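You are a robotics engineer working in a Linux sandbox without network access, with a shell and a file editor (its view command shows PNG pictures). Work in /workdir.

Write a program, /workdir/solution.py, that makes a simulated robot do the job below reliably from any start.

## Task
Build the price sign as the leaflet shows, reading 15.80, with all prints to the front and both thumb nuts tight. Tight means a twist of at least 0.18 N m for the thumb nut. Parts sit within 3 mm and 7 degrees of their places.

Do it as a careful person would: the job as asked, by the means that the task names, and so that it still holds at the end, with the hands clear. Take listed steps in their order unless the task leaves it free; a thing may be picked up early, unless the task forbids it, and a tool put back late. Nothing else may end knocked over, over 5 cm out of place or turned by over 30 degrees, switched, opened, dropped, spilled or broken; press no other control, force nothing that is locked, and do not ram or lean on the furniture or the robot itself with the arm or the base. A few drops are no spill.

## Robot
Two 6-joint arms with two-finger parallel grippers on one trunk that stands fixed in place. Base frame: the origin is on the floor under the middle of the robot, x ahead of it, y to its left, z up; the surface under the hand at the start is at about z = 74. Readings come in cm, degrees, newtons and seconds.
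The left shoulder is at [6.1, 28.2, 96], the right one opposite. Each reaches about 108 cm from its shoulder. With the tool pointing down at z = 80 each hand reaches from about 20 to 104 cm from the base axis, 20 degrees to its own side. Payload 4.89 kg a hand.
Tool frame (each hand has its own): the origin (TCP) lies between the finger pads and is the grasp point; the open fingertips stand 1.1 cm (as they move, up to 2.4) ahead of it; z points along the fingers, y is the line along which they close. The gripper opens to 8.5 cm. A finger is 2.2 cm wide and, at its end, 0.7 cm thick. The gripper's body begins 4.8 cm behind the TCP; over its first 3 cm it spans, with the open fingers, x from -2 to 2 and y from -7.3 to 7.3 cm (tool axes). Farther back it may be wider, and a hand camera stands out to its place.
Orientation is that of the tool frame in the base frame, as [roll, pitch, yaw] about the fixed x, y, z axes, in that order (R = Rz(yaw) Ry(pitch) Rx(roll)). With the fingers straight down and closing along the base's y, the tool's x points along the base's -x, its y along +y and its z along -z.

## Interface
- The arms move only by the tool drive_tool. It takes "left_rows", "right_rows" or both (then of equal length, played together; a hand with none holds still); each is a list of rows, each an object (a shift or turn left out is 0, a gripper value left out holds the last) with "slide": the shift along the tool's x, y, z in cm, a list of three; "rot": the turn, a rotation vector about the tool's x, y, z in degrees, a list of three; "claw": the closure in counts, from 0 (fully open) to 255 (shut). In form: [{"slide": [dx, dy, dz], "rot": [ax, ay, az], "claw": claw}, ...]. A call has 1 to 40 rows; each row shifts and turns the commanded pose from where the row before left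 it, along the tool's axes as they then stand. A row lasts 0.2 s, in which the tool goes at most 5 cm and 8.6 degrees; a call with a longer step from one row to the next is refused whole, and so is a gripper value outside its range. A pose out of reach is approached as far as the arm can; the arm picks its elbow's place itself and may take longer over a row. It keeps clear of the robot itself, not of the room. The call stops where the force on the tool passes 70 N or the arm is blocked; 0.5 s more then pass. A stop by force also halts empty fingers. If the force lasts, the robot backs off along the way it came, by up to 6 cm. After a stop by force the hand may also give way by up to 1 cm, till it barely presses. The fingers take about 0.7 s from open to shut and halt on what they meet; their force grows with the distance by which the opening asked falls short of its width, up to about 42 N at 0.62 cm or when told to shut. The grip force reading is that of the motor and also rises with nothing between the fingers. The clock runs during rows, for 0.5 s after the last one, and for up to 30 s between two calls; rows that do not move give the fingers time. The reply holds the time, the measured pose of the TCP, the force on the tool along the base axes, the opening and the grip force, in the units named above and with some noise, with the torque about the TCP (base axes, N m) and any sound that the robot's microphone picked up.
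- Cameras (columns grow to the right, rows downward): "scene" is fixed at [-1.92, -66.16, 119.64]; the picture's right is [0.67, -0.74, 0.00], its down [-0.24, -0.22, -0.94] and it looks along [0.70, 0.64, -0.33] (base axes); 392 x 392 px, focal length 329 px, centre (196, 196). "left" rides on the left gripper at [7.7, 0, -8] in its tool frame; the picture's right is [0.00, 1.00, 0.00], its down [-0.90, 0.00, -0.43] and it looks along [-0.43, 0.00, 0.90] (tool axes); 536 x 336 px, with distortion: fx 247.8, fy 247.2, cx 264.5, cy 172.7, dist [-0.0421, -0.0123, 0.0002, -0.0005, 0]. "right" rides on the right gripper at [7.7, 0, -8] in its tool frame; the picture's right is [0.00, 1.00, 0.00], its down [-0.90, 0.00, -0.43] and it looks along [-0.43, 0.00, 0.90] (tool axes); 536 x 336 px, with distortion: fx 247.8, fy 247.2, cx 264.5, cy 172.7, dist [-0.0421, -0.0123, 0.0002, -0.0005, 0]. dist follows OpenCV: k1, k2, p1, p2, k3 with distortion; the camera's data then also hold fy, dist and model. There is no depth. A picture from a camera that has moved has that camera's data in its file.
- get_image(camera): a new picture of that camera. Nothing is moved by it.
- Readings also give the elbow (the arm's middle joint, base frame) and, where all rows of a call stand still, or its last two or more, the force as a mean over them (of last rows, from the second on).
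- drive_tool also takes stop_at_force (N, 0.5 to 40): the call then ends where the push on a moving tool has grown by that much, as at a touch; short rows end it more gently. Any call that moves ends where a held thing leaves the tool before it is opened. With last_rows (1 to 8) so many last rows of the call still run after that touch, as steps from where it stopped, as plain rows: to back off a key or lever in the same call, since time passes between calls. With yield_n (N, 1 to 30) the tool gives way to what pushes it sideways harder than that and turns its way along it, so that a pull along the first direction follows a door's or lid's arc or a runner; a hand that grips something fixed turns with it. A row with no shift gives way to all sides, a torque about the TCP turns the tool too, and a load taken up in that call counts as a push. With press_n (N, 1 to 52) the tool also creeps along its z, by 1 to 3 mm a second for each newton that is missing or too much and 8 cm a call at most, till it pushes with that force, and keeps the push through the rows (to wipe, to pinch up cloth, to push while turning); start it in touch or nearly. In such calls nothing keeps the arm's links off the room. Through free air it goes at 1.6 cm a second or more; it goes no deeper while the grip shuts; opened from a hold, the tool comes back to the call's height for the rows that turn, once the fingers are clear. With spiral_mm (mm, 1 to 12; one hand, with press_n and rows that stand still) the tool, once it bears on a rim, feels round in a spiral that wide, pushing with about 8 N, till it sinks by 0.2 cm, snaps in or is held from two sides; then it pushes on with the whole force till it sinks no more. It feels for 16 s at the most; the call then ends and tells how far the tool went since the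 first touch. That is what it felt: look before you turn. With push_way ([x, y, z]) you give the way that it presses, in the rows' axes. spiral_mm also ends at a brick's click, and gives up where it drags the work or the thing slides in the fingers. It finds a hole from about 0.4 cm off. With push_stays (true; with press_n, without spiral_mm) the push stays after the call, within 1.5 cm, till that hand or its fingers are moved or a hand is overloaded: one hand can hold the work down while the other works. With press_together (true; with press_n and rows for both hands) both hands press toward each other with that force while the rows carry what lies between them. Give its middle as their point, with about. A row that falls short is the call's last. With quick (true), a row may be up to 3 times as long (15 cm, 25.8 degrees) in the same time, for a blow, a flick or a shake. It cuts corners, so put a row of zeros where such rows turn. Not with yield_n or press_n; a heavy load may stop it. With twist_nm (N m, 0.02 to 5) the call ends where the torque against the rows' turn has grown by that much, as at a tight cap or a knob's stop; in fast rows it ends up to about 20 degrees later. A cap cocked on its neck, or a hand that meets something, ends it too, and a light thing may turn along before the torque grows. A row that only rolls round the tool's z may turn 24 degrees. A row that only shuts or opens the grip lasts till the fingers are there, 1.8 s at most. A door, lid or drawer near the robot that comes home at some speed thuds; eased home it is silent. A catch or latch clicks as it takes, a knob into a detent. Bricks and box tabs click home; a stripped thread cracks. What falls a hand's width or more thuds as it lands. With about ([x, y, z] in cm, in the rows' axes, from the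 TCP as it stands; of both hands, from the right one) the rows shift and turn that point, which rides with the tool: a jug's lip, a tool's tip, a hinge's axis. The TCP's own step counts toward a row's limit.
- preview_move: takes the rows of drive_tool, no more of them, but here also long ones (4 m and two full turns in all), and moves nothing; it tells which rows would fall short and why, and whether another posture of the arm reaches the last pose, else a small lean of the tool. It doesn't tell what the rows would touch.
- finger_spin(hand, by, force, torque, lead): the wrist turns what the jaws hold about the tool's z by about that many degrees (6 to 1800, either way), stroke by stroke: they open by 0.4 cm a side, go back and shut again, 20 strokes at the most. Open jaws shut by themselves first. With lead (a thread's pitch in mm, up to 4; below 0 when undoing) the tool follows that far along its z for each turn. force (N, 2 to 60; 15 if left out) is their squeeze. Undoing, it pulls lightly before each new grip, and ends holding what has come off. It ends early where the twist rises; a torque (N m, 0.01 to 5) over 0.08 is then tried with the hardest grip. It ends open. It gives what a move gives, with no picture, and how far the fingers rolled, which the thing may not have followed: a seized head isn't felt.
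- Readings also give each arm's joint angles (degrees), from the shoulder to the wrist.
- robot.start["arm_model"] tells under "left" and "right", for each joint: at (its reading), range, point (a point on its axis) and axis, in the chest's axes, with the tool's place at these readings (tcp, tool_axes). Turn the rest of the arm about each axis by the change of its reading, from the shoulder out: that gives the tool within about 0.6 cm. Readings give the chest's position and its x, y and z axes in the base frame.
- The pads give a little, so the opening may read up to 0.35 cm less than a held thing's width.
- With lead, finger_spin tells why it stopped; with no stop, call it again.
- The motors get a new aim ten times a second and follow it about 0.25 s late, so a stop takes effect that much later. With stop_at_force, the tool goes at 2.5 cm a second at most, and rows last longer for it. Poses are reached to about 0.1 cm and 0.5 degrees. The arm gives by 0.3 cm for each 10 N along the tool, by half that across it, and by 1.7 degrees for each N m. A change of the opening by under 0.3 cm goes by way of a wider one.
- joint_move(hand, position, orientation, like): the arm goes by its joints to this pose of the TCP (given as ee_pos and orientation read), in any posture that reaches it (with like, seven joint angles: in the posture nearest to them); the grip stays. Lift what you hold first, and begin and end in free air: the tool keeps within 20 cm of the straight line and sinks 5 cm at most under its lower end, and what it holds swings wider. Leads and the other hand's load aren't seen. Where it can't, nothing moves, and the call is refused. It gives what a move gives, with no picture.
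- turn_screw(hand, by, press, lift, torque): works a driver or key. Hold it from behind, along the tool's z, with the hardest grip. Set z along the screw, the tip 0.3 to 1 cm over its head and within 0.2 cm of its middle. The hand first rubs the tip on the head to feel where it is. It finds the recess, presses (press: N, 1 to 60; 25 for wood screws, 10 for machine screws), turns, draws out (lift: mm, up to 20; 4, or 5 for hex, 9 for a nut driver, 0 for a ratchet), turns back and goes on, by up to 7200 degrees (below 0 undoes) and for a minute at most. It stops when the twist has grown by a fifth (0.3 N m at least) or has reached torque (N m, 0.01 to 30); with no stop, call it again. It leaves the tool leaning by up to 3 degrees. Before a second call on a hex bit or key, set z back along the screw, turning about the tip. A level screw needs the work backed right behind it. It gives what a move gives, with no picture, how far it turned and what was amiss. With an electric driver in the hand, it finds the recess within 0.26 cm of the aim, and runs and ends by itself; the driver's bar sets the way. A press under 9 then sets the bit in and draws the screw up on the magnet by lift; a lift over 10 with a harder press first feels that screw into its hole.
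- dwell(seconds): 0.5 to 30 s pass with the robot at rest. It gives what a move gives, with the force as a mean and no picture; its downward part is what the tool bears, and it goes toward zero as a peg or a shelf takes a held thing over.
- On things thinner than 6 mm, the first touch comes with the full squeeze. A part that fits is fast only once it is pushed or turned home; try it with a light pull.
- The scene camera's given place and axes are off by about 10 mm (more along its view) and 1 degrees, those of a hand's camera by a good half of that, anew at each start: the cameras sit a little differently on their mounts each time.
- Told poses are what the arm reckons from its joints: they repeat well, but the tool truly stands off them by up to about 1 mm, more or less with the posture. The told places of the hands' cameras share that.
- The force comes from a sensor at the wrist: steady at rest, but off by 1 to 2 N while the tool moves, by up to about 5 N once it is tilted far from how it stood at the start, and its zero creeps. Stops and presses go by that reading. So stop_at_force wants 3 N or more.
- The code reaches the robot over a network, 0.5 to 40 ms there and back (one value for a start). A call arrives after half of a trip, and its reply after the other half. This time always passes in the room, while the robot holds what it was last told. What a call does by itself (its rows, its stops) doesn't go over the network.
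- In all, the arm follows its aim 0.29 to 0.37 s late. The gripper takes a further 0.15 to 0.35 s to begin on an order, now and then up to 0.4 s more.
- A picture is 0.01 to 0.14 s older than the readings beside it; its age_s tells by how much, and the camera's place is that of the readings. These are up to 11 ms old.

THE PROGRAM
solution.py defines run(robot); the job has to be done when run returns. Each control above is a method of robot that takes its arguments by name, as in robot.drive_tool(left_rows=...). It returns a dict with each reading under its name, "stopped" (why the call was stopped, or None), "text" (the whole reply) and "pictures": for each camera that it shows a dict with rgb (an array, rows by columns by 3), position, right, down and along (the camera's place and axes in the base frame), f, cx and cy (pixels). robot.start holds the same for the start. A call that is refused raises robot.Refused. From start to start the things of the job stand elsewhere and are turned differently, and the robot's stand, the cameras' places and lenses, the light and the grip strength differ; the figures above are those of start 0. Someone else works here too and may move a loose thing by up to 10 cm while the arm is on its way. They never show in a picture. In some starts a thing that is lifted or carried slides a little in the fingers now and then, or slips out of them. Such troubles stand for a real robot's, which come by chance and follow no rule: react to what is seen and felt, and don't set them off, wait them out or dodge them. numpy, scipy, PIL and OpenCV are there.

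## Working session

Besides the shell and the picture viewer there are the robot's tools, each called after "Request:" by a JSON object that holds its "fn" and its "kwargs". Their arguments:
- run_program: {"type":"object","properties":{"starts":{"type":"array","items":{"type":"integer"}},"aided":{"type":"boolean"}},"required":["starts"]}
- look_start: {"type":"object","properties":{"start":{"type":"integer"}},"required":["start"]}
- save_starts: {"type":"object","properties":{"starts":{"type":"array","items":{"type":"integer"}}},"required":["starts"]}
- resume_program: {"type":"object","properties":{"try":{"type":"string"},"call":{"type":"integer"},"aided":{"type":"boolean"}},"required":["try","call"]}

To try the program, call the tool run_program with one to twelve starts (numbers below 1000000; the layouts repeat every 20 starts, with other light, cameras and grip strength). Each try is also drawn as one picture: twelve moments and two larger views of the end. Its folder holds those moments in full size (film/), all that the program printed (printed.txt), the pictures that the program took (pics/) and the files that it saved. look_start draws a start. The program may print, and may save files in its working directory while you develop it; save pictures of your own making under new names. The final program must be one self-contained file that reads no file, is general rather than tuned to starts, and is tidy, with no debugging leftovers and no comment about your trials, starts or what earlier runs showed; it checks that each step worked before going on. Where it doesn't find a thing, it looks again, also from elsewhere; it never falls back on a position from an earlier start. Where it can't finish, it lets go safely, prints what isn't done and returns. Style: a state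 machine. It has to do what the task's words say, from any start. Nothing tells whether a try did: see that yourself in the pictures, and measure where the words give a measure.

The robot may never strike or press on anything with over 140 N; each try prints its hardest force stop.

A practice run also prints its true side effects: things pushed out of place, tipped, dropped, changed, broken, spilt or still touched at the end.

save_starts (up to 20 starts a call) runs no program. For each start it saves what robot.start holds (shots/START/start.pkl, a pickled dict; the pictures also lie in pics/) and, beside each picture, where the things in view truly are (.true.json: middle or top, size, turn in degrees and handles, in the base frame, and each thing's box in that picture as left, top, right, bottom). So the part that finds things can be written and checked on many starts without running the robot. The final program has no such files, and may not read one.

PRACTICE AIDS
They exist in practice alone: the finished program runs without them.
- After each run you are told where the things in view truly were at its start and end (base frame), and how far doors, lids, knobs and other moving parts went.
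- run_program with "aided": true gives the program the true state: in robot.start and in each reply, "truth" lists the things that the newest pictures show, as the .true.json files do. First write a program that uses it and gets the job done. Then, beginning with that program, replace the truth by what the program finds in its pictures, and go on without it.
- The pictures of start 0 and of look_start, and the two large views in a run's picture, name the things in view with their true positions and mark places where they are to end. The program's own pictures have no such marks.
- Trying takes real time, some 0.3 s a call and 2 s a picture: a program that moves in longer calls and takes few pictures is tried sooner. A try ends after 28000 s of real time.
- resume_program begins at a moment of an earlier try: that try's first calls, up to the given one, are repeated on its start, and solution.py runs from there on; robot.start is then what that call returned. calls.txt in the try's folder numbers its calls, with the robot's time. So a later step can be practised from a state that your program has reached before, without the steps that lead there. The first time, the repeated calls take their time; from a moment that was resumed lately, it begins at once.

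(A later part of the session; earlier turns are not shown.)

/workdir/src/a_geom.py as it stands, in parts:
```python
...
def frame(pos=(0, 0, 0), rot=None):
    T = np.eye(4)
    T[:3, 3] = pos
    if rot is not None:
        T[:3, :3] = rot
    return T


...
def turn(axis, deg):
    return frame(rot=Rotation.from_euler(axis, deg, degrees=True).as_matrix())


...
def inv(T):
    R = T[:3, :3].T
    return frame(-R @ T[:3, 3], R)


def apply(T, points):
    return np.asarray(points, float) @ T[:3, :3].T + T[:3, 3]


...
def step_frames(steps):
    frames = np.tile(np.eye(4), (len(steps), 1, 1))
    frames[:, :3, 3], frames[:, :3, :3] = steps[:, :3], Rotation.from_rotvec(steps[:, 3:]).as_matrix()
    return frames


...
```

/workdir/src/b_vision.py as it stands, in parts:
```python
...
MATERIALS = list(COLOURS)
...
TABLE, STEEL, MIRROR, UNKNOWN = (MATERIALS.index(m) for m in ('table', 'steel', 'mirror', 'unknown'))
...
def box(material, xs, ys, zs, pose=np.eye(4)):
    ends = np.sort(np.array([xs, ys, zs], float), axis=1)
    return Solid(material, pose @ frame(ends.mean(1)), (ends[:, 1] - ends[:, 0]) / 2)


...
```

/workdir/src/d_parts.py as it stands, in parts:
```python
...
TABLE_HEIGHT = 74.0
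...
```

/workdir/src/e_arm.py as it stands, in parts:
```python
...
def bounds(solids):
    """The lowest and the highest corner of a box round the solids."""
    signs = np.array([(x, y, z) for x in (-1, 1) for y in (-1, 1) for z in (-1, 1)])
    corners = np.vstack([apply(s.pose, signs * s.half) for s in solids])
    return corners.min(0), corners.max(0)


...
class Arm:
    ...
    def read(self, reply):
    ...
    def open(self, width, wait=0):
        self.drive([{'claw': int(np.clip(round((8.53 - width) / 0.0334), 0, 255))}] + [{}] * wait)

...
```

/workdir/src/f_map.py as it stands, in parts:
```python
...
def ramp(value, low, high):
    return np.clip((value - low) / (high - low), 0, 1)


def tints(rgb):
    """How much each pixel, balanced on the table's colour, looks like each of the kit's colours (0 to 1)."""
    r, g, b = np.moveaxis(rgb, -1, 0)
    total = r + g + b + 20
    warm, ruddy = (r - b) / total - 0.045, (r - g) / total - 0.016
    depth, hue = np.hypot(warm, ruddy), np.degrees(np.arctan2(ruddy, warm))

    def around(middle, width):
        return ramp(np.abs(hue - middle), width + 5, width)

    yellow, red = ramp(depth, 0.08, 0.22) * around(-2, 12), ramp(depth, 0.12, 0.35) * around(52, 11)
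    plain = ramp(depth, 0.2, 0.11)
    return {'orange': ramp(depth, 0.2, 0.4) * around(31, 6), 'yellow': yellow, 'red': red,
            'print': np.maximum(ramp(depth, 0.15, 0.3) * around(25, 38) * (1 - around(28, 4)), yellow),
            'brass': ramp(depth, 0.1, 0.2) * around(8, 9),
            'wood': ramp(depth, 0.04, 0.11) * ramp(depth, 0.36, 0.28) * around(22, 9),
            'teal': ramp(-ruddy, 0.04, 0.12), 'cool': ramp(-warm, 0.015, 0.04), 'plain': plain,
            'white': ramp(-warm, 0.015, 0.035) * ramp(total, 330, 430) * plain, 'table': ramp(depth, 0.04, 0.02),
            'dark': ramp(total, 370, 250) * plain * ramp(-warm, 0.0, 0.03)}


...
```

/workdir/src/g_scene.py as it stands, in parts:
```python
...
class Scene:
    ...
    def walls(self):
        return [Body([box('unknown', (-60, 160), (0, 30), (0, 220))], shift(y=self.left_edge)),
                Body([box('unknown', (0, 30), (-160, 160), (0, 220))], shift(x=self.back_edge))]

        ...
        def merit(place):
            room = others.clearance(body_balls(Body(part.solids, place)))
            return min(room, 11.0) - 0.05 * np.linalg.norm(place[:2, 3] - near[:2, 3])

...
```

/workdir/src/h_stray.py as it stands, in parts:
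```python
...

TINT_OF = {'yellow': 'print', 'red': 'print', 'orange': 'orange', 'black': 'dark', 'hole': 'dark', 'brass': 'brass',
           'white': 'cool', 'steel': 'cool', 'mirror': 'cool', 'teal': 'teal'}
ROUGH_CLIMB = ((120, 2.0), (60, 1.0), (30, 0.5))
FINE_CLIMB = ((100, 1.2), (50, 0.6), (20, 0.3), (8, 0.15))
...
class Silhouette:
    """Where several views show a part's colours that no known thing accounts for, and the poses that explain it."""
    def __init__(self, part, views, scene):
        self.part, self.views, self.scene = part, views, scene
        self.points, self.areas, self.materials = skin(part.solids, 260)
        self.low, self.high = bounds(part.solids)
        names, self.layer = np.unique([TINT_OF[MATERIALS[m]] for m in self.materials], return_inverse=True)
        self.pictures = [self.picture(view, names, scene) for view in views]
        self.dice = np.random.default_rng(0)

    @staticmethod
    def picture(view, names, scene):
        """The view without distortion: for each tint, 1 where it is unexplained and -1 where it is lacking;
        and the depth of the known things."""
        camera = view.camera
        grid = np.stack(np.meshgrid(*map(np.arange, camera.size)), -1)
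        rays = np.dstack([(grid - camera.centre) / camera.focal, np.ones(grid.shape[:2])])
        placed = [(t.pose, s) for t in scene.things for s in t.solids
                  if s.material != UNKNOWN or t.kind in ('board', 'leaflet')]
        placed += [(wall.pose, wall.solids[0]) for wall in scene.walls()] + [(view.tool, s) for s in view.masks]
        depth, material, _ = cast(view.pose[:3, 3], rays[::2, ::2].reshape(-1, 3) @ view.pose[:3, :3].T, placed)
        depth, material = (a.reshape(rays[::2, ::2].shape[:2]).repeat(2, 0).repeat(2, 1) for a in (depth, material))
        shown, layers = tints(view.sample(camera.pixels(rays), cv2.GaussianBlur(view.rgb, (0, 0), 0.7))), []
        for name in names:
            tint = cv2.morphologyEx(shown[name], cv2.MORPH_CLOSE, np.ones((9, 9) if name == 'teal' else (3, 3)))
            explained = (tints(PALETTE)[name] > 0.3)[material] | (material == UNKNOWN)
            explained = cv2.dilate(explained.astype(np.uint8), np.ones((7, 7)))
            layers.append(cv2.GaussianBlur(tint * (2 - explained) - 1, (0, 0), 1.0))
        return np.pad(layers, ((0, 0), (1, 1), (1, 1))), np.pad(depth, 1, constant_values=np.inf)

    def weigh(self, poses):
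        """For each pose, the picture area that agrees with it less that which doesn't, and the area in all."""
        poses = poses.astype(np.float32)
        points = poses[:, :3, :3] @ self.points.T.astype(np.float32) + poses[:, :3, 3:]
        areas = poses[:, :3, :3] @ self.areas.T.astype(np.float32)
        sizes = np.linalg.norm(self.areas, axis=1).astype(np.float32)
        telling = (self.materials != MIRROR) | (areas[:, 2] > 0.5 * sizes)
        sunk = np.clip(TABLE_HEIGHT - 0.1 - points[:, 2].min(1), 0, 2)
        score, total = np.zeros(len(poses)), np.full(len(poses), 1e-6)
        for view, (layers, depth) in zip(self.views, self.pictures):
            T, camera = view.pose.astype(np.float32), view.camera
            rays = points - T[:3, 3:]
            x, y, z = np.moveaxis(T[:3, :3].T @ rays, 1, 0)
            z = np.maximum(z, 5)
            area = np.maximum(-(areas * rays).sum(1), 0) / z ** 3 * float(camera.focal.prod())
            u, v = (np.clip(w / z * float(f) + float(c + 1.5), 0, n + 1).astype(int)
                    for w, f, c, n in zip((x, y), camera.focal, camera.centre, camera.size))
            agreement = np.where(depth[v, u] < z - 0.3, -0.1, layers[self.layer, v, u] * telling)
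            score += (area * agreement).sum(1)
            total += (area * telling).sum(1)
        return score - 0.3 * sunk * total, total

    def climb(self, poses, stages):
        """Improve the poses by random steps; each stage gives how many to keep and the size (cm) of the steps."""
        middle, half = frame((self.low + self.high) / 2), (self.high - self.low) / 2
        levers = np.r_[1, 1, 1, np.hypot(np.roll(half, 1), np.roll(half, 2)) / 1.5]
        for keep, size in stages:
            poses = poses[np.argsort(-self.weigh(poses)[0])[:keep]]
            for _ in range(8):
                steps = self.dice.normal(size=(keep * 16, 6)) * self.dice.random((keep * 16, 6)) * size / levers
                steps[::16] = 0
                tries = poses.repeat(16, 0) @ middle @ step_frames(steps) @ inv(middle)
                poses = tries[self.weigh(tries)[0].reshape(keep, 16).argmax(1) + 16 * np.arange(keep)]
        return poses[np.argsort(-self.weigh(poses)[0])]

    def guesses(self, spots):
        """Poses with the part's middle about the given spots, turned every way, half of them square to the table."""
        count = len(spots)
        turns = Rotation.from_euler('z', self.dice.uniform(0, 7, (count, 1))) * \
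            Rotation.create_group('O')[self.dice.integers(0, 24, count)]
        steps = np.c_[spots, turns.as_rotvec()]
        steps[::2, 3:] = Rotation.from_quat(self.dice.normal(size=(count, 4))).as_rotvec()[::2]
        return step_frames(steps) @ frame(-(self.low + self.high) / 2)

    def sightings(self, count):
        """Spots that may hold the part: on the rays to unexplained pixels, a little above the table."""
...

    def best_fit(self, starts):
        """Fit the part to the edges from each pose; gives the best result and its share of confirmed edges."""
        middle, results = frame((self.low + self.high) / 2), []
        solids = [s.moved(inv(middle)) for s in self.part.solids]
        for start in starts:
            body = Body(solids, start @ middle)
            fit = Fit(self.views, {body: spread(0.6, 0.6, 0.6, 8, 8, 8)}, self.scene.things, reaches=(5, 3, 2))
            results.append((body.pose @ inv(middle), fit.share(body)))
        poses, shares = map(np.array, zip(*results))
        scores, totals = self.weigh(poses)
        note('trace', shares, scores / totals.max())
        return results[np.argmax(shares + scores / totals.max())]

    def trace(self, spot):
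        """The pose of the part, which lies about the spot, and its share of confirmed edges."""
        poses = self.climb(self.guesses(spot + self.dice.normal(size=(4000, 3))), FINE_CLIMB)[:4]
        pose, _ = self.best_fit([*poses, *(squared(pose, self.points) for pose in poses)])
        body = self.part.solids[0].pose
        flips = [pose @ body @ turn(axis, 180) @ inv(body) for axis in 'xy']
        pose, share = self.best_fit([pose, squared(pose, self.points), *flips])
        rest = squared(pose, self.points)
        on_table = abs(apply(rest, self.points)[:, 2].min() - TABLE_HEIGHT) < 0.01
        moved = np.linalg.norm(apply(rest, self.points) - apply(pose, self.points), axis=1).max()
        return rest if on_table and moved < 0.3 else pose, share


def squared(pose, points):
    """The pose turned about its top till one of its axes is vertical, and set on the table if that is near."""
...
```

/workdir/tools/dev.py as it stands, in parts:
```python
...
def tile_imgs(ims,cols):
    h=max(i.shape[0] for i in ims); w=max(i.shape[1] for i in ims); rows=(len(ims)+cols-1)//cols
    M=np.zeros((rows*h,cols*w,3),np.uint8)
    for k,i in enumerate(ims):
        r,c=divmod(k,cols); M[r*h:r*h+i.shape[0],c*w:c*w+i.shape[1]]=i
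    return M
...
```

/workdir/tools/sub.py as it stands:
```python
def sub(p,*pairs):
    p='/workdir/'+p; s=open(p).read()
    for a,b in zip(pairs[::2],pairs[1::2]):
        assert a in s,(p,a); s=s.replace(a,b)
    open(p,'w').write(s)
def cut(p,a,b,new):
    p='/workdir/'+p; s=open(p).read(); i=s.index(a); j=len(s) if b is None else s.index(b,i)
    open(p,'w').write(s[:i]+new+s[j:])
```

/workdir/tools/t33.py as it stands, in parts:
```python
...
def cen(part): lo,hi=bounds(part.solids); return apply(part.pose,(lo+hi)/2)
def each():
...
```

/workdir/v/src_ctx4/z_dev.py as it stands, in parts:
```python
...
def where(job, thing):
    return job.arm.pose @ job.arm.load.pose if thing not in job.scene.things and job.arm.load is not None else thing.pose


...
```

```bash
cd /workdir; python - <<'EOF'
exec(open('/workdir/tools/sub.py').read())
sub('src/h_stray.py',"""        placed += [(wall.pose, wall.solids[0]) for wall in scene.walls()] + [(view.tool, s) for s in view.masks]
""","""        table = box('table', (20, scene.back_edge + 10), (-75, scene.left_edge), (70, TABLE_HEIGHT - 0.3))
        placed += [(np.eye(4), table)] + [(view.tool, s) for s in view.masks]
""","| (material == UNKNOWN)\n","| (material == UNKNOWN) | np.isinf(depth)\n",
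"""np.ones((9, 9) if name == 'teal' else (3, 3)))""","""np.ones((9, 9) if self.part.kind in PRINTED else (3, 3)))""",
"""    @staticmethod
    def picture(view, names, scene):""","""    def picture(self, view, names):""","self.picture(view, names, scene)","self.picture(view, names)",
"        camera = view.camera\n        grid","        camera, scene = view.camera, self.scene\n        grid",
"'teal': 'teal'}\n","'teal': 'cool'}\nPRINTED = ('tile', 'star', 'board')\n",
"""        body = self.part.solids[0].pose
        flips = [pose @ body @ turn(axis, 180) @ inv(body) for axis in 'xy']
        pose, share = self.best_fit([pose, squared(pose, self.points), *flips])
""","""        body = self.part.solids[0].pose
        for axis in 'xy':
            pose, share = self.best_fit([pose, squared(pose, self.points), pose @ body @ turn(axis, 180) @ inv(body)])
""","shares + scores / totals.max())]","shares + 1.5 * scores / totals.max())]")
open('/workdir/src/h_stray.py').read()
sub('src/h_stray.py','''    def best_fit(self, starts):''','''    def candidates(self):
        """The middles of the best matches anywhere in the views, best first."""
        spots, middles = self.sightings(6000), []
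        while len(spots) > 20 and len(middles) < 4:
            pose = self.climb(self.guesses(spots), ROUGH_CLIMB)[0]
            middles.append(apply(pose, (self.low + self.high) / 2))
            body = apply(pose, self.points)[::8]
            spots = spots[np.linalg.norm(spots[:, None] - body, axis=2).min(1) > 6]
        return middles

    def best_fit(self, starts):''')
sub('src/h_stray.py',"poses = poses[np.argsort(-self.weigh(poses)[0])[:keep]]\n","poses = poses[np.argsort(-self.weigh(poses)[0])[:keep]]\n            keep = len(poses)\n")
EOF
python tools/t33.py | cut -c1-110;  cat > tools/t36.py <<'EOF'
__name__='x'; exec(open('/workdir/tools/t33.py').read())
for name,job,wide,close,t in each():
    part=job.part; t0=time.time()
    S=Silhouette(part,wide,job.scene); out=[]
    for c in S.candidates():
        pose,share=S.trace(c); s,tot=S.weigh(pose[None]); part.pose=pose
        out.append('%.1f sh%.2f q%.2f a%d'%(np.linalg.norm(cen(part)-t['centre']),share,s[0]/tot[0],tot[0]))
    print(name,part.name,len(wide),' | '.join(out),'%.0fs'%(time.time()-t0),flush=True)
    part.pose,_=Silhouette(part,close,job.scene).trace(np.array(t['centre']))
EOF
python tools/t36.py
```

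```text
100_67 8 err [ 0.12 -0.16  0.07] tilt 3 0 yaw -92 -92.0 share 0.65 q 0.75 True t 0.2 1.4
100_92 1 err [ 0.07 -0.05 -0.05] tilt 12 11 yaw -88 -88.0 share 0.72 q 0.97 True t 0.2 1.3
100_119 board err [-0.02  0.01  0.27] tilt 90 90 yaw -88 -89.0 share 0.95 q 0.62 True t 0.2 1.9
100_145 . err [ 0.13 -0.08 -0.04] tilt 86 86 yaw -84 -84.0 share 0.78 q 0.84 True t 0.2 1.2
100_170 bar err [ 0.01 -0.05  0.05] tilt 1 0 yaw 94 94.0 share 0.95 q 0.75  t 0.2 1.4
100_194 post err [-0.13 -0.11  0.  ] tilt 90 90 yaw 148 -32.0 share 0.80 q 0.95  t 0.2 1.3
100_220 star err [ 0.07 -0.05  0.08] tilt 106 106 yaw 90 -89.0 share 0.94 q 0.55 True t 0.2 1.3
100_244 nut err [ 0.77 -2.   -3.73] tilt 90 79 yaw -90 -156.0 share 0.20 q -0.08  t 0.2 1.1
101_66 bar err [ 0.07 -0.   -0.09] tilt 1 0 yaw 92 92.0 share 0.92 q 0.77  t 0.2 1.2
101_93 unit err [-0.04 -0.05  0.  ] tilt 90 90 yaw -105 -105.0 share 0.86 q 0.99 True t 0.2 1.3
101_119 board err [-0.05 -0.03 -0.02] tilt 1 0 yaw -95 -95.0 share 0.88 q 0.16 True t 0.2 1.7
101_144 post err [-0.03 -0.02  0.  ] tilt 90 90 yaw 91 -84.0 share 0.78 q 0.98  t 0.2 1.3
101_170 star err [-0.06 -0.03  0.04] tilt 104 104 yaw 103 -77.0 share 0.93 q 0.81 True t 0.2 1.3
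101_194 rail err [-0.02 -0.   -0.02] tilt 3 0 yaw 89 88.0 share 0.94 q 0.20  t 0.2 1.2
102_68 . err [ 0.14 -0.28 -1.09] tilt 90 90 yaw -8 -8.0 share 0.57 q 0.79 False t 0.2 1.0
102_92 rail err [ 0.06  0.04 -0.01] tilt 90 90 yaw 85 -96.0 share 0.94 q 0.80  t 0.2 1.1
102_118 8 err [-0.01 -0.01  0.01] tilt 1 0 yaw -90 -90.0 share 0.80 q 0.85 True t 0.2 1.2
102_143 post err [ 0.03 -0.06  0.  ] tilt 90 90 yaw -159 21.0 share 0.80 q 0.98  t 0.2 1.3
102_194 star err [ 0.02 -0.03  0.  ] tilt 90 90 yaw 86 -95.0 share 0.99 q 0.90 True t 0.2 1.2
102_221 nut err [ 0.02 -0.07  0.  ] tilt 180 180 yaw 131 -65.0 share 0.95 q 0.43  t 0.2 1.2
102_248 unit err [ 0.08 -0.   -0.03] tilt 89 90 yaw 0 0.0 share 0.94 q 0.96 True t 0.2 1.3
103_67 bar err [-0.06 -0.06 -0.06] tilt 0 180 yaw 82 82.0 share 0.99 q 0.97  t 0.2 1.2
103_91 post err [-0.07 -0.07  0.  ] tilt 0 0 yaw -38 -39.0 share 0.70 q 0.90  t 0.2 1.3
104_66 nut err [ 0.46 -0.18 -3.43] tilt 90 5 yaw 96 88.0 share 0.00 q -0.10  t 0.1 0.9
104_91 8 err [ 0.08  0.08 -0.02] tilt 0 0 yaw -87 -86.0 share 0.97 q 0.84 True t 0.2 1.2
104_116 1 err [ 0.05 -0.    0.  ] tilt 90 90 yaw 4 4.0 share 0.97 q 0.99 False t 0.2 1.3
104_142 board err [0.05 0.06 0.03] tilt 90 90 yaw -5 -5.0 share 0.73 q 0.69 True t 0.2 1.7
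104_168 star err [ 0.09  0.04 -0.12] tilt 44 44 yaw 111 -69.0 share 0.92 q 0.78 True t 0.2 1.4
105_67 post err [-0.01 -0.03  0.  ] tilt 0 0 yaw -101 -102.0 share 0.70 q 0.93  t 0.2 1.4
108_67 nut err [ 0.   -0.02  0.03] tilt 88 90 yaw 111 -68.0 share 0.89 q 0.66  t 0.1 1.0
108_91 post err [-0.18  0.03  0.02] tilt 1 0 yaw -10 -100.0 share 0.63 q 0.80  t 0.2 1.3
108_116 8 err [-0.03  0.02 -0.02] tilt 180 180 yaw 100 100.0 share 0.98 q 0.57 True t 0.2 1.1
108_141 . err [ 0.09  0.12 -0.08] tilt 2 0 yaw -85 -86.0 share 0.71 q 0.87 True t 0.2 1.0
111_67 unit err [ 0.12 -0.05  0.  ] tilt 90 90 yaw -168 -169.0 share 0.84 q 0.98 True t 0.2 1.3
111_94 8 err [-0.09 -1.21  0.59] tilt 61 5 yaw 111 -88.0 share 0.41 q 0.69 False t 0.2 1.2
111_119 1 err [ 0.08 -0.06  0.11] tilt 1 0 yaw -81 -80.0 share 0.69 q 0.83 True t 0.2 1.2
111_146 nut err [ 0.65  0.04 -3.83] tilt 90 152 yaw -120 19.0 share 0.00 q -0.10  t 0.2 0.9
100_67 8 2 27.1 sh0.43 q0.14 a1571 | 0.2 sh0.65 q0.48 a777 | 12.8 sh0.22 q0.12 a1096 | 26.9 sh0.40 q0.42 a1297 6s
100_92 1 2 1.2 sh0.40 q0.49 a1686 | 0.8 sh0.38 q0.49 a1735 | 16.6 sh0.51 q0.41 a1663 | 0.5 sh0.40 q0.53 a1394 7s
100_119 board 2 0.2 sh0.94 q0.55 a13670 | 0.2 sh0.94 q0.55 a13675 | 0.2 sh0.94 q0.55 a13675 | 0.2 sh0.94 q0.55 a13675 9s
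100_145 . 2 0.4 sh0.70 q0.87 a968 | 0.5 sh0.70 q0.87 a966 | 0.5 sh0.70 q0.87 a966 | 0.5 sh0.70 q0.87 a966 6s
100_170 bar 2 0.1 sh0.97 q0.63 a4781 | 0.1 sh0.97 q0.63 a4781 | 0.1 sh0.97 q0.63 a4780 | 0.1 sh0.94 q0.64 a4750 6s
100_194 post 1 5.5 sh0.70 q0.73 a1915 | 10.8 sh0.40 q0.68 a2455 | 2.4 sh0.83 q0.83 a1711 | 24.5 sh0.21 q0.34 a1832 3s
100_220 star 2 0.2 sh0.90 q0.86 a3169 | 0.2 sh0.90 q0.86 a3169 | 0.2 sh0.90 q0.86 a3170 | 0.2 sh0.90 q0.86 a3169 6s
100_244 nut 1 28.9 sh0.78 q0.06 a106 | 15.2 sh0.00 q-0.10 a93 | 15.3 sh0.00 q-0.10 a93 | 6.0 sh0.29 q-0.14 a116 3s
101_66 bar 2 0.4 sh0.85 q0.65 a4032 | 37.2 sh0.13 q0.15 a7268 | 43.2 sh0.94 q0.20 a2548 | 32.7 sh0.44 q0.13 a3803 6s
101_93 unit 2 0.1 sh0.96 q0.90 a1995 | 0.1 sh0.96 q0.90 a1995 | 0.1 sh0.96 q0.90 a1995 | 0.1 sh0.96 q0.90 a1995 6s
101_119 board 2 35.6 sh0.61 q0.03 a1508625 | 28.3 sh0.27 q0.02 a409141 | 29.1 sh0.39 q0.03 a302484 | 23.3 sh0.33 q-0.01 a126798 7s
101_144 post 2 42.3 sh0.25 q0.06 a434290 | 36.1 sh0.22 q0.06 a410083 | 41.0 sh0.43 q-0.01 a112049 | 34.6 sh0.20 q0.05 a258717 6s
101_170 star 2 0.2 sh0.92 q0.74 a3015 | 0.2 sh0.92 q0.75 a3015 | 0.2 sh0.92 q0.74 a3015 | 0.2 sh0.92 q0.75 a3015 5s
101_194 rail 2 0.1 sh0.89 q0.12 a6734 | 21.6 sh0.20 q-0.00 a10987 | 0.1 sh0.89 q0.12 a6733 | 53.5 sh0.50 q0.00 a15099 4s
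102_68 . 2 0.3 sh0.83 q0.70 a978 | 0.7 sh0.86 q0.79 a960 | 11.9 sh0.65 q0.56 a937 | 0.2 sh0.46 q0.73 a962 6s
102_92 rail 2 0.4 sh0.99 q0.73 a3849 | 62.8 sh0.59 q0.01 a4875 | 0.4 sh0.99 q0.73 a3849 | 62.2 sh0.64 q0.00 a14582 4s
102_118 8 2 31.7 sh0.40 q0.27 a1620 | 38.7 sh0.54 q0.26 a1682 | 37.1 sh0.33 q0.28 a1801 | 0.2 sh0.69 q0.83 a711 5s
102_143 post 2 0.1 sh0.86 q0.97 a2011 | 36.9 sh0.39 q0.02 a46071 | 34.9 sh0.11 q0.02 a20410 | 0.1 sh0.86 q0.97 a2011 5s
102_194 star 2 0.1 sh0.97 q0.83 a3177 | 0.1 sh0.97 q0.83 a3177 | 0.1 sh0.97 q0.83 a3177 | 0.1 sh0.97 q0.83 a3177 5s
102_221 nut 2 0.1 sh0.94 q-0.18 a406 | 34.7 sh0.00 q0.00 a1169 | 28.5 sh0.75 q-0.06 a761 | 37.0 sh0.00 q-0.03 a627 4s
102_248 unit 2 0.2 sh0.94 q0.85 a2228 | 0.1 sh0.94 q0.87 a2199 | 0.1 sh0.95 q0.87 a2200 | 0.2 sh0.94 q0.85 a2228 6s
103_67 bar 2 0.1 sh0.98 q0.96 a3978 | 0.1 sh0.98 q0.96 a3978 | 0.1 sh0.98 q0.96 a3978 | 0.1 sh0.98 q0.96 a3978 5s
103_91 post 2 29.3 sh0.53 q0.35 a2293 | 28.6 sh0.49 q0.39 a2619 | 29.4 sh0.57 q0.08 a3119 | 29.4 sh0.56 q0.07 a3116 5s
104_66 nut 2 33.8 sh0.42 q0.26 a32979 | 33.7 sh0.44 q0.26 a31925 | 34.8 sh0.63 q0.03 a91674 | 36.2 sh0.66 q0.01 a85704 4s
104_91 8 2 0.2 sh0.79 q0.82 a735 | 45.1 sh0.41 q0.05 a4035 | 48.0 sh0.47 q0.06 a3551 | 42.5 sh0.27 q0.05 a6314 5s
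104_116 1 2 0.4 sh0.96 q0.88 a1817 | 29.2 sh0.86 q0.07 a11643 | 32.6 sh0.36 q0.07 a5664 | 26.1 sh0.35 q0.17 a3814 5s
104_142 board 2 0.3 sh0.88 q0.85 a12044 | 0.3 sh0.88 q0.85 a12044 | 0.3 sh0.88 q0.85 a12044 | 0.3 sh0.88 q0.85 a12044 6s
104_168 star 2 0.1 sh0.94 q0.55 a1412 | 0.1 sh0.92 q0.55 a1408 | 0.1 sh0.92 q0.55 a1409 | 0.1 sh0.94 q0.55 a1411 5s
105_67 post 2 29.2 sh0.54 q-0.12 a1665 | 29.0 sh0.57 q0.23 a3390 | 21.1 sh0.65 q0.15 a15188 | 20.8 sh0.45 q0.21 a6429 5s
108_67 nut 2 0.4 sh0.89 q0.12 a305 | 14.0 sh0.40 q-0.18 a365 | 5.9 sh0.16 q-0.03 a438 | 4.3 sh0.22 q-0.02 a355 5s
108_91 post 2 29.6 sh0.56 q0.48 a3060 | 23.9 sh0.15 q0.21 a24024 | 28.8 sh0.18 q0.14 a56336 | 29.5 sh0.56 q0.47 a3061 5s
108_116 8 2 0.0 sh0.96 q0.48 a795 | 37.7 sh0.61 q0.11 a2503 | 42.6 sh0.57 q0.07 a2716 | 43.4 sh0.56 q0.08 a2682 5s
108_141 . 2 1.3 sh0.34 q0.77 a520 | 2.1 sh0.51 q0.69 a564 | 15.8 sh0.54 q0.37 a936 | 20.5 sh0.75 q0.11 a4499 4s
111_67 unit 2 0.2 sh0.95 q0.86 a2463 | 0.2 sh0.95 q0.86 a2464 | 0.2 sh0.95 q0.86 a2465 | 0.2 sh0.95 q0.86 a2465 6s
111_94 8 2 2.1 sh0.48 q0.42 a2213 | 2.2 sh0.48 q0.41 a2405 | 9.1 sh0.48 q0.57 a1520 | 1.9 sh0.36 q0.46 a2193 6s
111_119 1 2 28.2 sh0.37 q0.43 a1741 | 28.1 sh0.42 q0.39 a1855 | 28.4 sh0.46 q0.42 a1820 | 28.4 sh0.48 q0.42 a1878 6s
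111_146 nut 2 20.9 sh0.42 q0.03 a677 | 30.6 sh0.31 q0.11 a1625 | 32.9 sh0.36 q0.13 a1205 | 32.6 sh0.33 q0.09 a1324 5s
```

```bash
cd /workdir; cat > tools/t37.py <<'EOF'
__name__='x'; exec(open('/workdir/tools/t33.py').read())
ims=[]
for name,job,wide,close,t in each():
    part=job.part
    if name in sys.argv[1:]:
        S=Silhouette(part,wide,job.scene)
        v,(L,D)=list(zip(wide,S.pictures))[-1]
        a=np.clip(v.rgb,0,255).astype(np.uint8)[...,::-1]; b=np.dstack([((L[min(k,len(L)-1),1:-1,1:-1]+1)*127).astype(np.uint8) for k in (0,1,1)])
        ims.append(np.vstack([a,b]))
    part.pose,_=Silhouette(part,close,job.scene).trace(np.array(t['centre']))
cv2.imwrite('/workdir/pics/a.png',tile_imgs(ims,3))
EOF
python tools/t37.py 102_118 111_119 111_94 103_91 102_221 101_144
```

```text
(no output)
```

View /workdir/pics/a.png

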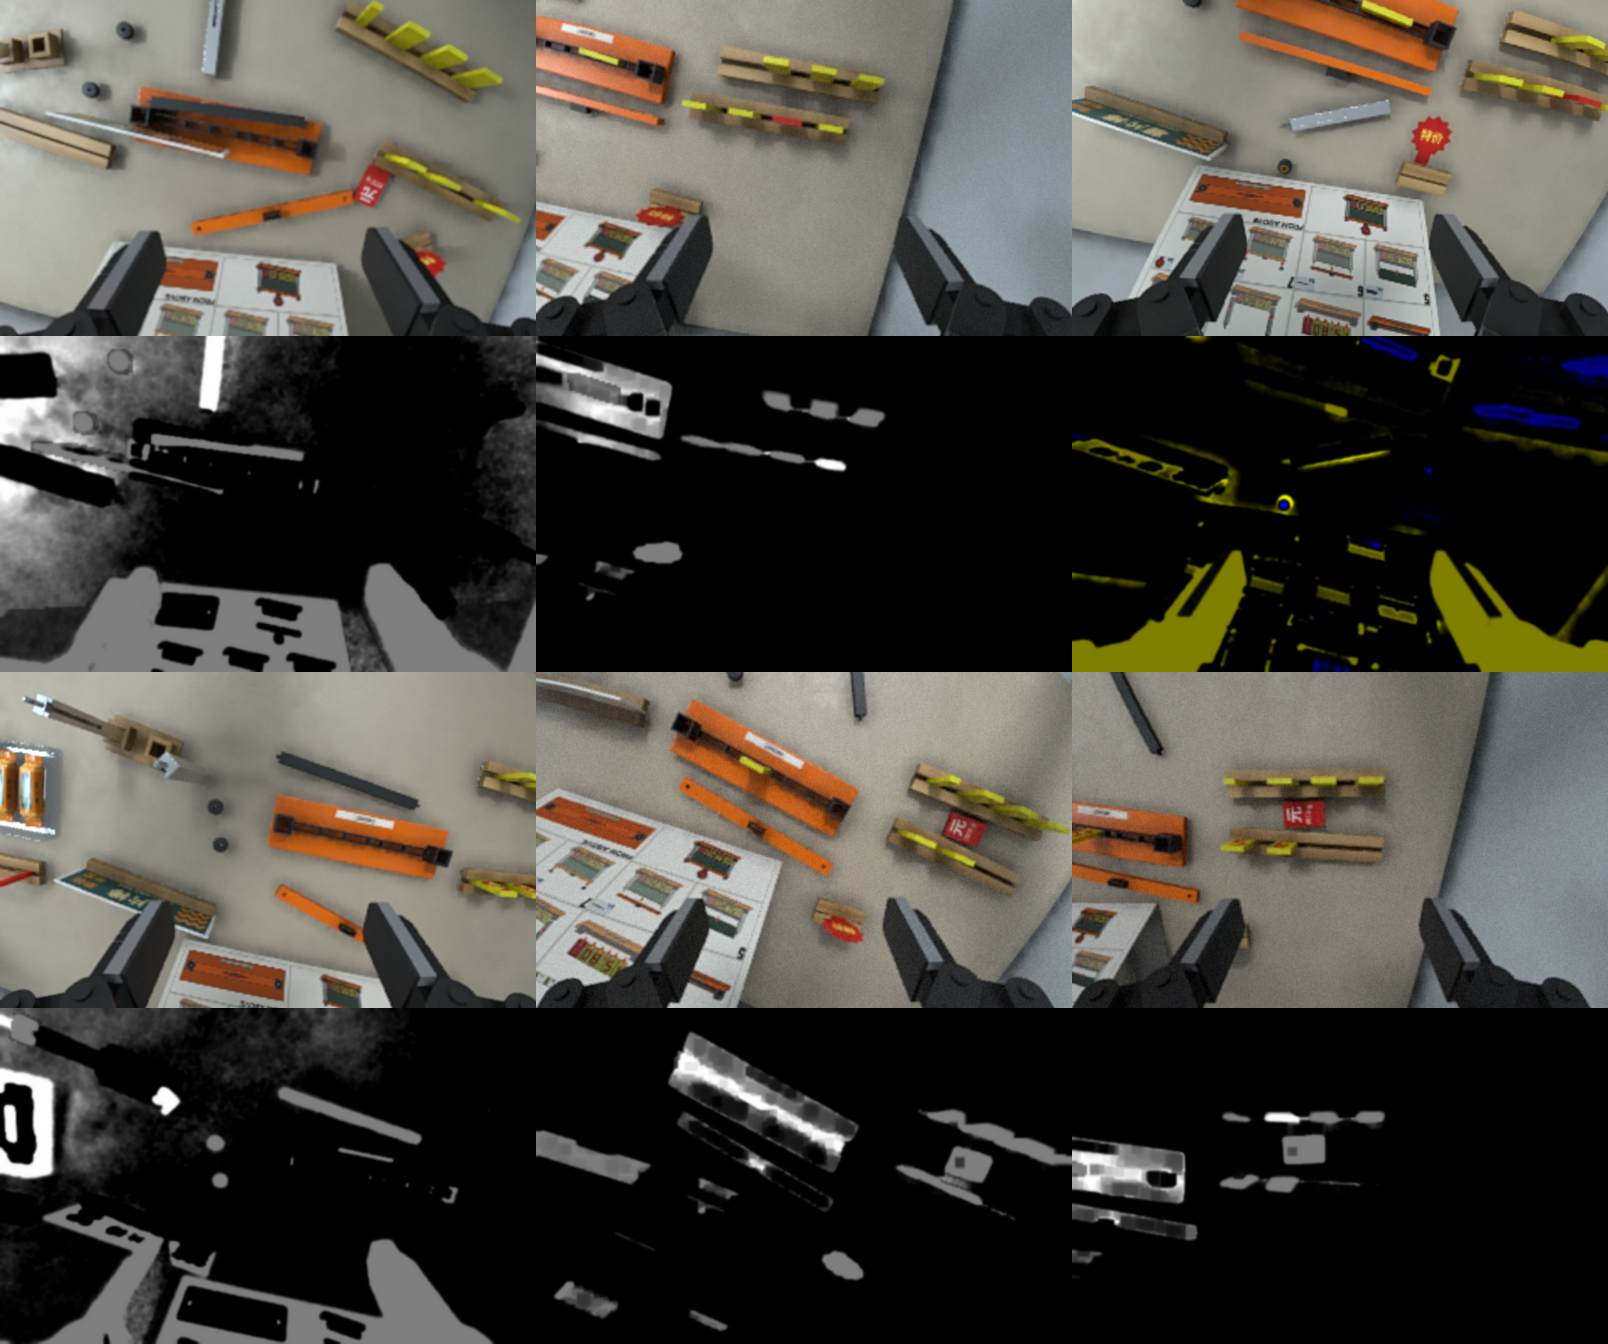

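```bash
cd /workdir; python - <<'EOF'
exec(open('/workdir/tools/sub.py').read())
cut('src/h_stray.py',"TINT_OF =","PRINTED","""TINT_OF = {'black': 'dark', 'hole': 'dark', 'white': 'cool', 'teal': 'cool', 'mirror': 'steel'}
""")
sub('src/h_stray.py',"[TINT_OF[MATERIALS[m]] for m in self.materials]","[TINT_OF.get(MATERIALS[m], MATERIALS[m]) for m in self.materials]",
"ROUGH_CLIMB = ((120, 2.0), (60, 1.0), (30, 0.5))","ROUGH_CLIMB = ((24, 2.0), (12, 1.0), (6, 0.4))",
"z = np.maximum(z, 5)","z = np.maximum(z, 14)",
"sunk = np.clip(TABLE_HEIGHT - 0.1 - points[:, 2].min(1), 0, 2)","lowest = points[:, 2].min(1) - TABLE_HEIGHT\n        astray = np.maximum(np.maximum(-0.1 - lowest, lowest - 21), 0)","0.3 * sunk * total","0.3 * astray * total")
cut('src/h_stray.py',"    def candidates(self","    def best_fit",'''    def candidates(self, near):
        """The spots where the part may be, the likeliest first."""
        spots, matches = self.sightings(6000), []
        for _ in range(16):
            if len(spots) > 10:
                seed = spots[np.linalg.norm(spots[:, :2] - near[:2], axis=1).argmin()]
                local = np.linalg.norm(spots[:, :2] - seed[:2], axis=1) < 9
                pose = self.climb(self.guesses(self.dice.choice(spots[local], 800)), ROUGH_CLIMB)[:1]
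                matches.append((np.divide(*self.weigh(pose))[0], apply(pose[0], self.middle[:3, 3])))
                spots = spots[~local]
        traces = [self.trace(spot) for _, spot in sorted(matches, key=lambda match: -match[0])[:5]]
        return [(apply(pose, self.middle[:3, 3]), merit) for pose, merit in sorted(traces, key=lambda t: -t[1])]

''')
sub('src/h_stray.py',"        self.low, self.high = bounds(part.solids)\n","        low, high = bounds(part.solids)\n        self.middle, self.half = frame((low + high) / 2), (high - low) / 2\n",
"        middle, half = frame((self.low + self.high) / 2), (self.high - self.low) / 2\n","        middle, half = self.middle, self.half\n",
"@ frame(-(self.low + self.high) / 2)","@ inv(self.middle)","middle, results = frame((self.low + self.high) / 2), []","middle, results = self.middle, []",
"""        return results[np.argmax(shares + 1.5 * scores / totals.max())]""","""        best = np.argmax(shares + 1.5 * scores / totals.max())
        return poses[best], (2 * shares[best] + scores[best] / totals[best]) / 3""",
"gives the best result and its share of confirmed edges","gives the best result and its merit (up to 1)","and its share of confirmed edges","and its merit","pose, share = self.best_fit","pose, merit = self.best_fit","else pose, share","else pose, merit")
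sub('src/f_map.py',"'brass': ramp(depth, 0.1, 0.2) * around(8, 9),","'brass': ramp(depth, 0.05, 0.13) * around(8, 11), 'steel': ramp(-warm, 0.03, 0.06),")
cut('tools/t36.py',"    for c in S.cand","    print(","""    for c,m in S.candidates(part.pose[:3,3]): out.append('%.1f m%.2f'%(np.linalg.norm(c-t['centre']),m))
""")
EOF
python tools/t33.py | cut -c1-110 | awk '{printf "%s\n",$0}' | grep -v -E "share 0.[89]. q 0.[6-9]" & python tools/t36.py > /tmp/o36; wait; cat /tmp/o36
```

```text
100_67 8 err [ 0.17  0.08 -0.01] tilt 2 0 yaw -93 -92.0 share 0.65 q 0.67 True t 0.3 1.6
100_92 1 err [ 0.07 -0.05 -0.04] tilt 12 11 yaw -88 -88.0 share 0.78 q 0.93 True t 0.2 1.6
100_145 . err [ 0.13 -0.07 -0.04] tilt 86 86 yaw -84 -84.0 share 0.77 q 0.77 True t 0.3 1.4
100_220 star err [ 0.07 -0.05  0.08] tilt 106 106 yaw 90 -89.0 share 0.74 q 0.35 True t 0.2 1.5
100_244 nut err [ 0.76 -2.32 -3.83] tilt 90 79 yaw 90 -156.0 share -0.01 q -0.04  t 0.3 1.4
101_119 board err [-0.05 -0.03 -0.02] tilt 1 0 yaw -95 -95.0 share 0.64 q 0.16 True t 0.2 2.0
101_144 post err [-0.05 -0.    0.  ] tilt 90 90 yaw 90 -84.0 share 0.79 q 0.93  t 0.2 1.5
101_170 star err [-0.05 -0.03  0.03] tilt 103 104 yaw 103 -77.0 share 0.80 q 0.54 True t 0.2 1.4
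101_194 rail err [-0.02 -0.   -0.02] tilt 3 0 yaw 89 88.0 share 0.69 q 0.20  t 0.2 1.4
102_221 nut err [ 0.03 -0.07  0.  ] tilt 180 180 yaw 141 -65.0 share 0.79 q 0.45  t 0.2 1.2
103_91 post err [-0.07 -0.07 -0.  ] tilt 0 0 yaw -38 -39.0 share 0.72 q 0.75  t 0.2 1.5
104_66 nut err [ 0.46 -0.18 -3.43] tilt 90 5 yaw 96 88.0 share -0.03 q -0.10  t 0.2 1.0
104_142 board err [0.05 0.06 0.03] tilt 90 90 yaw -5 -5.0 share 0.72 q 0.69 True t 0.2 1.8
105_67 post err [-0.01 -0.02  0.  ] tilt 0 0 yaw -10 -102.0 share 0.74 q 0.90  t 0.2 1.3
108_91 post err [-0.18  0.03  0.02] tilt 1 0 yaw -10 -100.0 share 0.68 q 0.80  t 0.2 1.6
108_116 8 err [-0.03  0.02 -0.04] tilt 180 180 yaw 100 100.0 share 0.82 q 0.52 True t 0.2 1.3
108_141 . err [ 0.09  0.12 -0.08] tilt 2 0 yaw -85 -86.0 share 0.71 q 0.71 True t 0.2 1.3
111_94 8 err [ 0.05 -0.03  0.17] tilt 5 5 yaw -88 -88.0 share 0.74 q 0.81 True t 0.2 1.4
111_119 1 err [ 0.09 -0.06  0.11] tilt 1 0 yaw -81 -80.0 share 0.76 q 0.90 True t 0.2 1.2
111_146 nut err [-0.12 -0.43 -0.81] tilt 90 152 yaw -95 19.0 share 0.39 q -0.15  t 0.2 1.2
100_67 8 2 0.4 m0.69 | 22.5 m0.36 3s
100_92 1 2 0.5 m0.73 | 21.1 m0.11 2s
100_119 board 2 0.2 m0.81 | 0.2 m0.81 | 0.2 m0.81 | 0.2 m0.81 | 0.2 m0.81 10s
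100_145 . 2 0.4 m0.73 | 23.6 m0.34 2s
100_170 bar 2 0.1 m0.86 | 0.1 m0.86 | 0.1 m0.84 | 29.2 m0.19 5s
100_194 post 1 3.5 m0.81 | 4.6 m0.78 | 2.9 m0.78 | 16.7 m0.36 2s
100_220 star 2 0.2 m0.81 | 3.1 m0.50 2s
100_244 nut 1 29.0 m0.52 | 28.7 m0.46 | 25.0 m0.17 | 23.6 m0.00 | 31.3 m0.00 3s
101_66 bar 2 0.4 m0.78 | 0.4 m0.78 | 0.4 m0.78 | 50.5 m0.58 | 35.5 m0.14 6s
101_93 unit 2 0.1 m0.92 | 0.1 m0.92 2s
101_119 board 2 23.7 m0.23 | 38.8 m0.19 | 16.3 m0.18 | 38.7 m0.15 | 38.6 m0.13 7s
101_144 post 2 2.2 m0.80 | 2.2 m0.79 | 0.2 m0.76 | 58.6 m0.45 | 35.3 m0.15 6s
101_170 star 2 0.2 m0.77 | 25.0 m0.22 2s
101_194 rail 2 2.0 m0.65 | 0.1 m0.63 | 0.1 m0.63 | 21.8 m0.19 | 21.3 m0.10 5s
102_68 . 2 0.2 m0.88 | 22.2 m0.44 2s
102_92 rail 2 0.4 m0.90 | 0.4 m0.90 | 0.4 m0.90 | 0.4 m0.90 | 0.4 m0.90 6s
102_118 8 2 0.1 m0.72 | 22.1 m0.37 2s
102_143 post 2 0.1 m0.87 | 0.1 m0.87 | 0.1 m0.87 | 0.1 m0.87 | 29.3 m0.41 6s
102_194 star 2 0.1 m0.83 | 32.8 m0.28 | 33.0 m0.26 | 25.4 m0.24 3s
102_221 nut 2 0.1 m0.60 | 0.1 m0.60 | 51.2 m0.29 | 49.7 m0.26 | 34.0 m0.00 5s
102_248 unit 2 0.1 m0.91 | 0.1 m0.90 | 76.7 m0.40 | 74.5 m0.40 | 27.1 m0.27 5s
103_67 bar 2 0.1 m0.95 | 0.1 m0.95 | 0.1 m0.95 | 56.9 m0.35 | 60.0 m0.00 4s
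103_91 post 2 0.1 m0.75 | 27.7 m0.50 | 27.7 m0.47 | 27.7 m0.47 | 26.9 m0.46 6s
104_66 nut 2 22.8 m0.39 | 24.0 m0.35 | 23.2 m0.31 | 24.8 m0.27 | 24.4 m0.26 4s
104_91 8 2 0.2 m0.81 | 0.2 m0.81 2s
104_116 1 2 0.4 m0.94 | 22.0 m0.56 2s
104_142 board 2 0.3 m0.87 | 0.3 m0.87 | 0.3 m0.87 | 31.2 m0.62 | 38.1 m0.26 7s
104_168 star 2 0.1 m0.82 1s
105_67 post 2 20.1 m0.32 | 27.3 m0.31 | 27.4 m0.31 | 27.2 m0.29 | 27.7 m0.28 6s
108_67 nut 2 14.8 m0.43 | 15.2 m0.28 | 60.7 m0.25 | 70.2 m0.00 | 20.5 m0.00 5s
108_91 post 2 30.3 m0.51 | 28.7 m0.49 | 29.9 m0.47 | 20.4 m0.39 | 31.1 m0.39 6s
108_116 8 2 0.0 m0.73 1s
108_141 . 2 19.6 m0.50 | 0.2 m0.49 | 21.9 m0.34 | 24.7 m0.30 | 31.3 m-0.01 4s
111_67 unit 2 0.2 m0.91 | 0.2 m0.91 2s
111_94 8 2 0.0 m0.62 | 19.7 m0.19 2s
111_119 1 2 0.2 m0.80 | 21.8 m0.19 2s
111_146 nut 2 23.9 m0.38 | 21.0 m0.31 | 28.5 m0.31 | 21.1 m0.30 | 32.6 m0.17 5s
```

```bash
cd /workdir; python - <<'EOF'
exec(open('/workdir/tools/sub.py').read())
cut('src/h_stray.py',"    def guesses(self","    def best_fit",'''    def turned(self, count):
        """Poses at the origin that are turned every way, half of them square to the table."""
        turns = Rotation.from_euler('z', self.dice.uniform(0, 7, (count, 1))) * \\
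            Rotation.create_group('O')[self.dice.integers(0, 24, count)]
        steps = np.c_[np.zeros((count, 3)), turns.as_rotvec()]
        steps[::2, 3:] = Rotation.from_quat(self.dice.normal(size=(count, 4))).as_rotvec()[::2]
        return step_frames(steps)

    def guesses(self, count):
        """Poses on or a little over the table, each of which lays a spot of the part on an unexplained pixel."""
        guesses = [np.empty((0, 4, 4))]
        for view, (layers, _) in zip(self.views, self.pictures):
            pixels = np.argwhere(layers.max(0) > 0.2)[:, ::-1] - 1
            if len(pixels):
                poses, camera, eye = self.turned(count), view.camera, view.pose[:3, 3]
                rays = np.c_[(self.dice.choice(pixels, count) - camera.centre) / camera.focal, np.ones(count)]
                rays = rays @ view.pose[:3, :3].T
                upward = poses[:, 2, :3] @ self.areas.T / np.linalg.norm(self.areas, axis=1)
                telling = upward > np.where(self.materials == MIRROR, 0.5, -0.1)
                chosen = self.points[(self.dice.random(telling.shape) * telling).argmax(1)]
                spots = np.einsum('nij,nj->ni', poses[:, :3, :3], chosen)
                heights = spots[:, 2] - (poses[:, 2, :3] @ self.points.T).min(1) + 8 * self.dice.random(count) ** 3
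                depths = (TABLE_HEIGHT + heights - eye[2]) / np.minimum(rays[:, 2], -0.1)
                poses[:, :3, 3] = eye + rays * depths[:, None] - spots
                guesses.append(poses)
        return np.concatenate(guesses)

    def candidates(self, near):
        """The spots where the part may be and their merits, the likeliest first."""
        poses, matches = self.guesses(8000), []
        for _ in range(16):
            if len(poses):
                middles = (poses @ self.middle)[:, :2, 3]
                seed = middles[np.linalg.norm(middles - near[:2], axis=1).argmin()]
                local = np.linalg.norm(middles - seed, axis=1) < 8 + self.half.max()
                pose = self.climb(poses[local][:2000], ROUGH_CLIMB)[:1]
                matches.append((np.divide(*self.weigh(pose))[0], pose))
                poses = poses[~local]
        results = [self.polish(pose) for _, pose in sorted(matches, key=lambda match: -match[0])[:6]]
        return [((pose @ self.middle)[:3, 3], merit) for pose, merit in sorted(results, key=lambda r: -r[1])]

    def trace(self, spot):
        """The pose of the part, which lies about the spot, and its merit."""
        around = step_frames(np.c_[spot + self.dice.normal(size=(2000, 3)), np.zeros((2000, 3))])
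        poses = np.concatenate([around @ self.turned(2000) @ inv(self.middle), self.guesses(2000)])
        near = np.linalg.norm((poses @ self.middle)[:, :3, 3] - spot, axis=1) < 6
        return self.polish(self.climb(poses[near], FINE_CLIMB)[:4])

''')
cut('src/h_stray.py','''    def trace(self, spot):
        """The pose of the part, which lies about the spot, and its merit."""
        poses = self.climb(self.g''',"        pose, _ = self.best_fit",'''    def polish(self, poses):
        """The best pose, and its merit, that the edges give from these: as they are, squared and flipped."""
''')
EOF
python tools/t33.py | cut -c1-110 | awk '{printf "%s\n",$0}' | grep -v -E "share 0.[7-9]. q 0.[6-9]" & python tools/t36.py > /tmp/o36; wait; cat /tmp/o36
```

```text
100_67 8 err [ 0.17  0.08 -0.01] tilt 2 0 yaw -93 -92.0 share 0.65 q 0.67 True t 0.2 1.5
100_220 star err [ 0.07 -0.05  0.08] tilt 106 106 yaw 90 -89.0 share 0.74 q 0.35 True t 0.2 1.5
100_244 nut err [ 0.79 -2.06 -3.73] tilt 90 79 yaw -91 -156.0 share 0.12 q -0.04  t 0.2 1.4
101_119 board err [-0.05 -0.03 -0.01] tilt 1 0 yaw -95 -95.0 share 0.64 q 0.16 True t 0.2 1.9
101_170 star err [-0.05 -0.03  0.03] tilt 103 104 yaw 103 -77.0 share 0.80 q 0.54 True t 0.2 1.4
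101_194 rail err [ 0.04 -0.02 -1.41] tilt 176 0 yaw -91 88.0 share 0.70 q 0.21  t 0.2 1.2
102_221 nut err [ 0.03 -0.07  0.  ] tilt 180 180 yaw -128 -65.0 share 0.79 q 0.46  t 0.2 1.1
104_66 nut err [ 0.78 -0.02 -3.43] tilt 90 5 yaw -88 88.0 share -0.03 q -0.10  t 0.2 1.0
108_91 post err [-0.18  0.03  0.02] tilt 1 0 yaw -10 -100.0 share 0.69 q 0.80  t 0.2 1.4
108_116 8 err [-0.03  0.02 -0.02] tilt 180 180 yaw 100 100.0 share 0.83 q 0.52 True t 0.2 1.2
108_141 . err [ 0.09  0.09 -0.1 ] tilt 1 0 yaw -85 -86.0 share 0.67 q 0.71 True t 0.2 1.1
111_146 nut err [ 0.01 -0.32 -1.12] tilt 90 152 yaw -110 19.0 share 0.37 q -0.11  t 0.2 1.1
100_67 8 2 0.4 m0.69 | 0.3 m0.69 1s
100_92 1 2 0.5 m0.72 | 25.2 m0.30 | 32.5 m0.03 1s
100_119 board 2 0.2 m0.81 | 52.3 m0.46 | 51.6 m0.44 | 64.1 m0.26 | 36.9 m0.24 | 45.6 m0.22 3s
100_145 . 2 0.5 m0.73 1s
100_170 bar 2 0.1 m0.84 | 39.5 m0.26 | 43.7 m0.25 | 32.8 m0.00 | 67.5 m0.00 2s
100_194 post 1 1.9 m0.83 | 4.7 m0.77 | 7.8 m0.70 1s
100_220 star 2 0.2 m0.81 | 0.2 m0.81 1s
100_244 nut 1 36.4 m0.55 | 28.6 m0.53 | 28.9 m0.49 | 28.2 m0.00 | 29.6 m0.00 | 10.6 m-0.03 1s
101_66 bar 2 0.4 m0.78 | 52.4 m0.70 | 59.1 m0.55 | 60.1 m0.47 | 49.3 m0.43 | 32.8 m0.07 3s
101_93 unit 2 0.1 m0.92 | 0.1 m0.92 | 0.1 m0.92 1s
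101_119 board 2 49.4 m0.58 | 46.0 m0.45 | 30.0 m0.20 | 36.9 m0.15 | 35.0 m0.14 | 36.2 m0.11 3s
101_144 post 2 2.5 m0.80 | 0.3 m0.69 | 2.4 m0.61 | 60.6 m0.34 | 54.2 m0.27 | 31.2 m0.14 3s
101_170 star 2 0.2 m0.77 | 1.2 m0.45 1s
101_194 rail 2 0.1 m0.63 | 42.3 m0.40 | 49.2 m0.33 | 33.0 m0.17 | 34.4 m0.00 | 46.0 m0.00 2s
102_68 . 2 0.2 m0.88 | 21.7 m0.21 | 23.0 m0.11 1s
102_92 rail 2 0.4 m0.90 | 66.9 m0.47 | 46.7 m0.41 | 51.4 m0.29 | 71.8 m0.24 | 43.3 m0.16 2s
102_118 8 2 0.2 m0.70 1s
102_143 post 2 0.1 m0.87 | 0.1 m0.87 | 0.1 m0.82 | 16.4 m0.02 2s
102_194 star 2 0.1 m0.83 | 33.4 m0.02 1s
102_221 nut 2 0.1 m0.60 | 0.1 m0.60 | 51.6 m0.26 | 50.3 m0.22 | 39.6 m0.00 | 48.8 m0.00 2s
102_248 unit 2 0.2 m0.88 | 0.2 m0.88 | 0.2 m0.88 | 80.3 m0.34 | 75.0 m0.34 | 83.6 m0.27 2s
103_67 bar 2 0.1 m0.95 | 5.8 m0.59 | 61.3 m0.22 | 24.6 m0.00 | 26.1 m0.00 | 39.8 m-0.02 2s
103_91 post 2 0.1 m0.75 | 35.7 m0.45 | 26.7 m0.44 | 27.6 m0.36 | 42.9 m0.30 | 38.8 m0.23 2s
104_66 nut 2 20.6 m0.41 | 21.7 m0.38 | 21.5 m0.33 | 20.4 m0.30 | 24.9 m0.26 | 25.0 m0.22 2s
104_91 8 2 0.2 m0.81 | 0.2 m0.81 1s
104_116 1 2 0.4 m0.94 0s
104_142 board 2 0.3 m0.87 | 43.8 m0.61 | 30.2 m0.60 | 46.2 m0.59 | 40.4 m0.42 | 41.6 m0.20 3s
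104_168 star 2 0.1 m0.82 1s
105_67 post 2 0.1 m0.88 | 28.4 m0.37 | 26.5 m0.36 | 27.1 m0.29 | 27.6 m0.28 | 30.7 m0.26 2s
108_67 nut 2 0.6 m0.66 | 0.5 m0.64 | 33.9 m0.42 | 82.8 m0.22 | 14.9 m0.21 | 75.4 m0.16 2s
108_91 post 2 0.2 m0.61 | 29.5 m0.49 | 30.0 m0.45 | 29.9 m0.44 | 27.8 m0.36 | 46.2 m0.24 2s
108_116 8 2 0.0 m0.73 | 0.0 m0.72 1s
108_141 . 2 0.2 m0.52 | 32.5 m0.45 | 24.6 m0.19 | 22.0 m0.15 | 24.8 m0.05 1s
111_67 unit 2 0.2 m0.91 | 0.2 m0.91 | 0.2 m0.91 | 23.9 m0.14 | 56.2 m-0.00 1s
111_94 8 2 0.7 m0.71 | 32.7 m0.48 | 35.9 m0.36 1s
111_119 1 2 0.2 m0.80 0s
111_146 nut 2 36.8 m0.39 | 23.5 m0.39 | 23.3 m0.37 | 20.9 m0.28 | 29.2 m0.25 | 21.2 m0.25 3s
```

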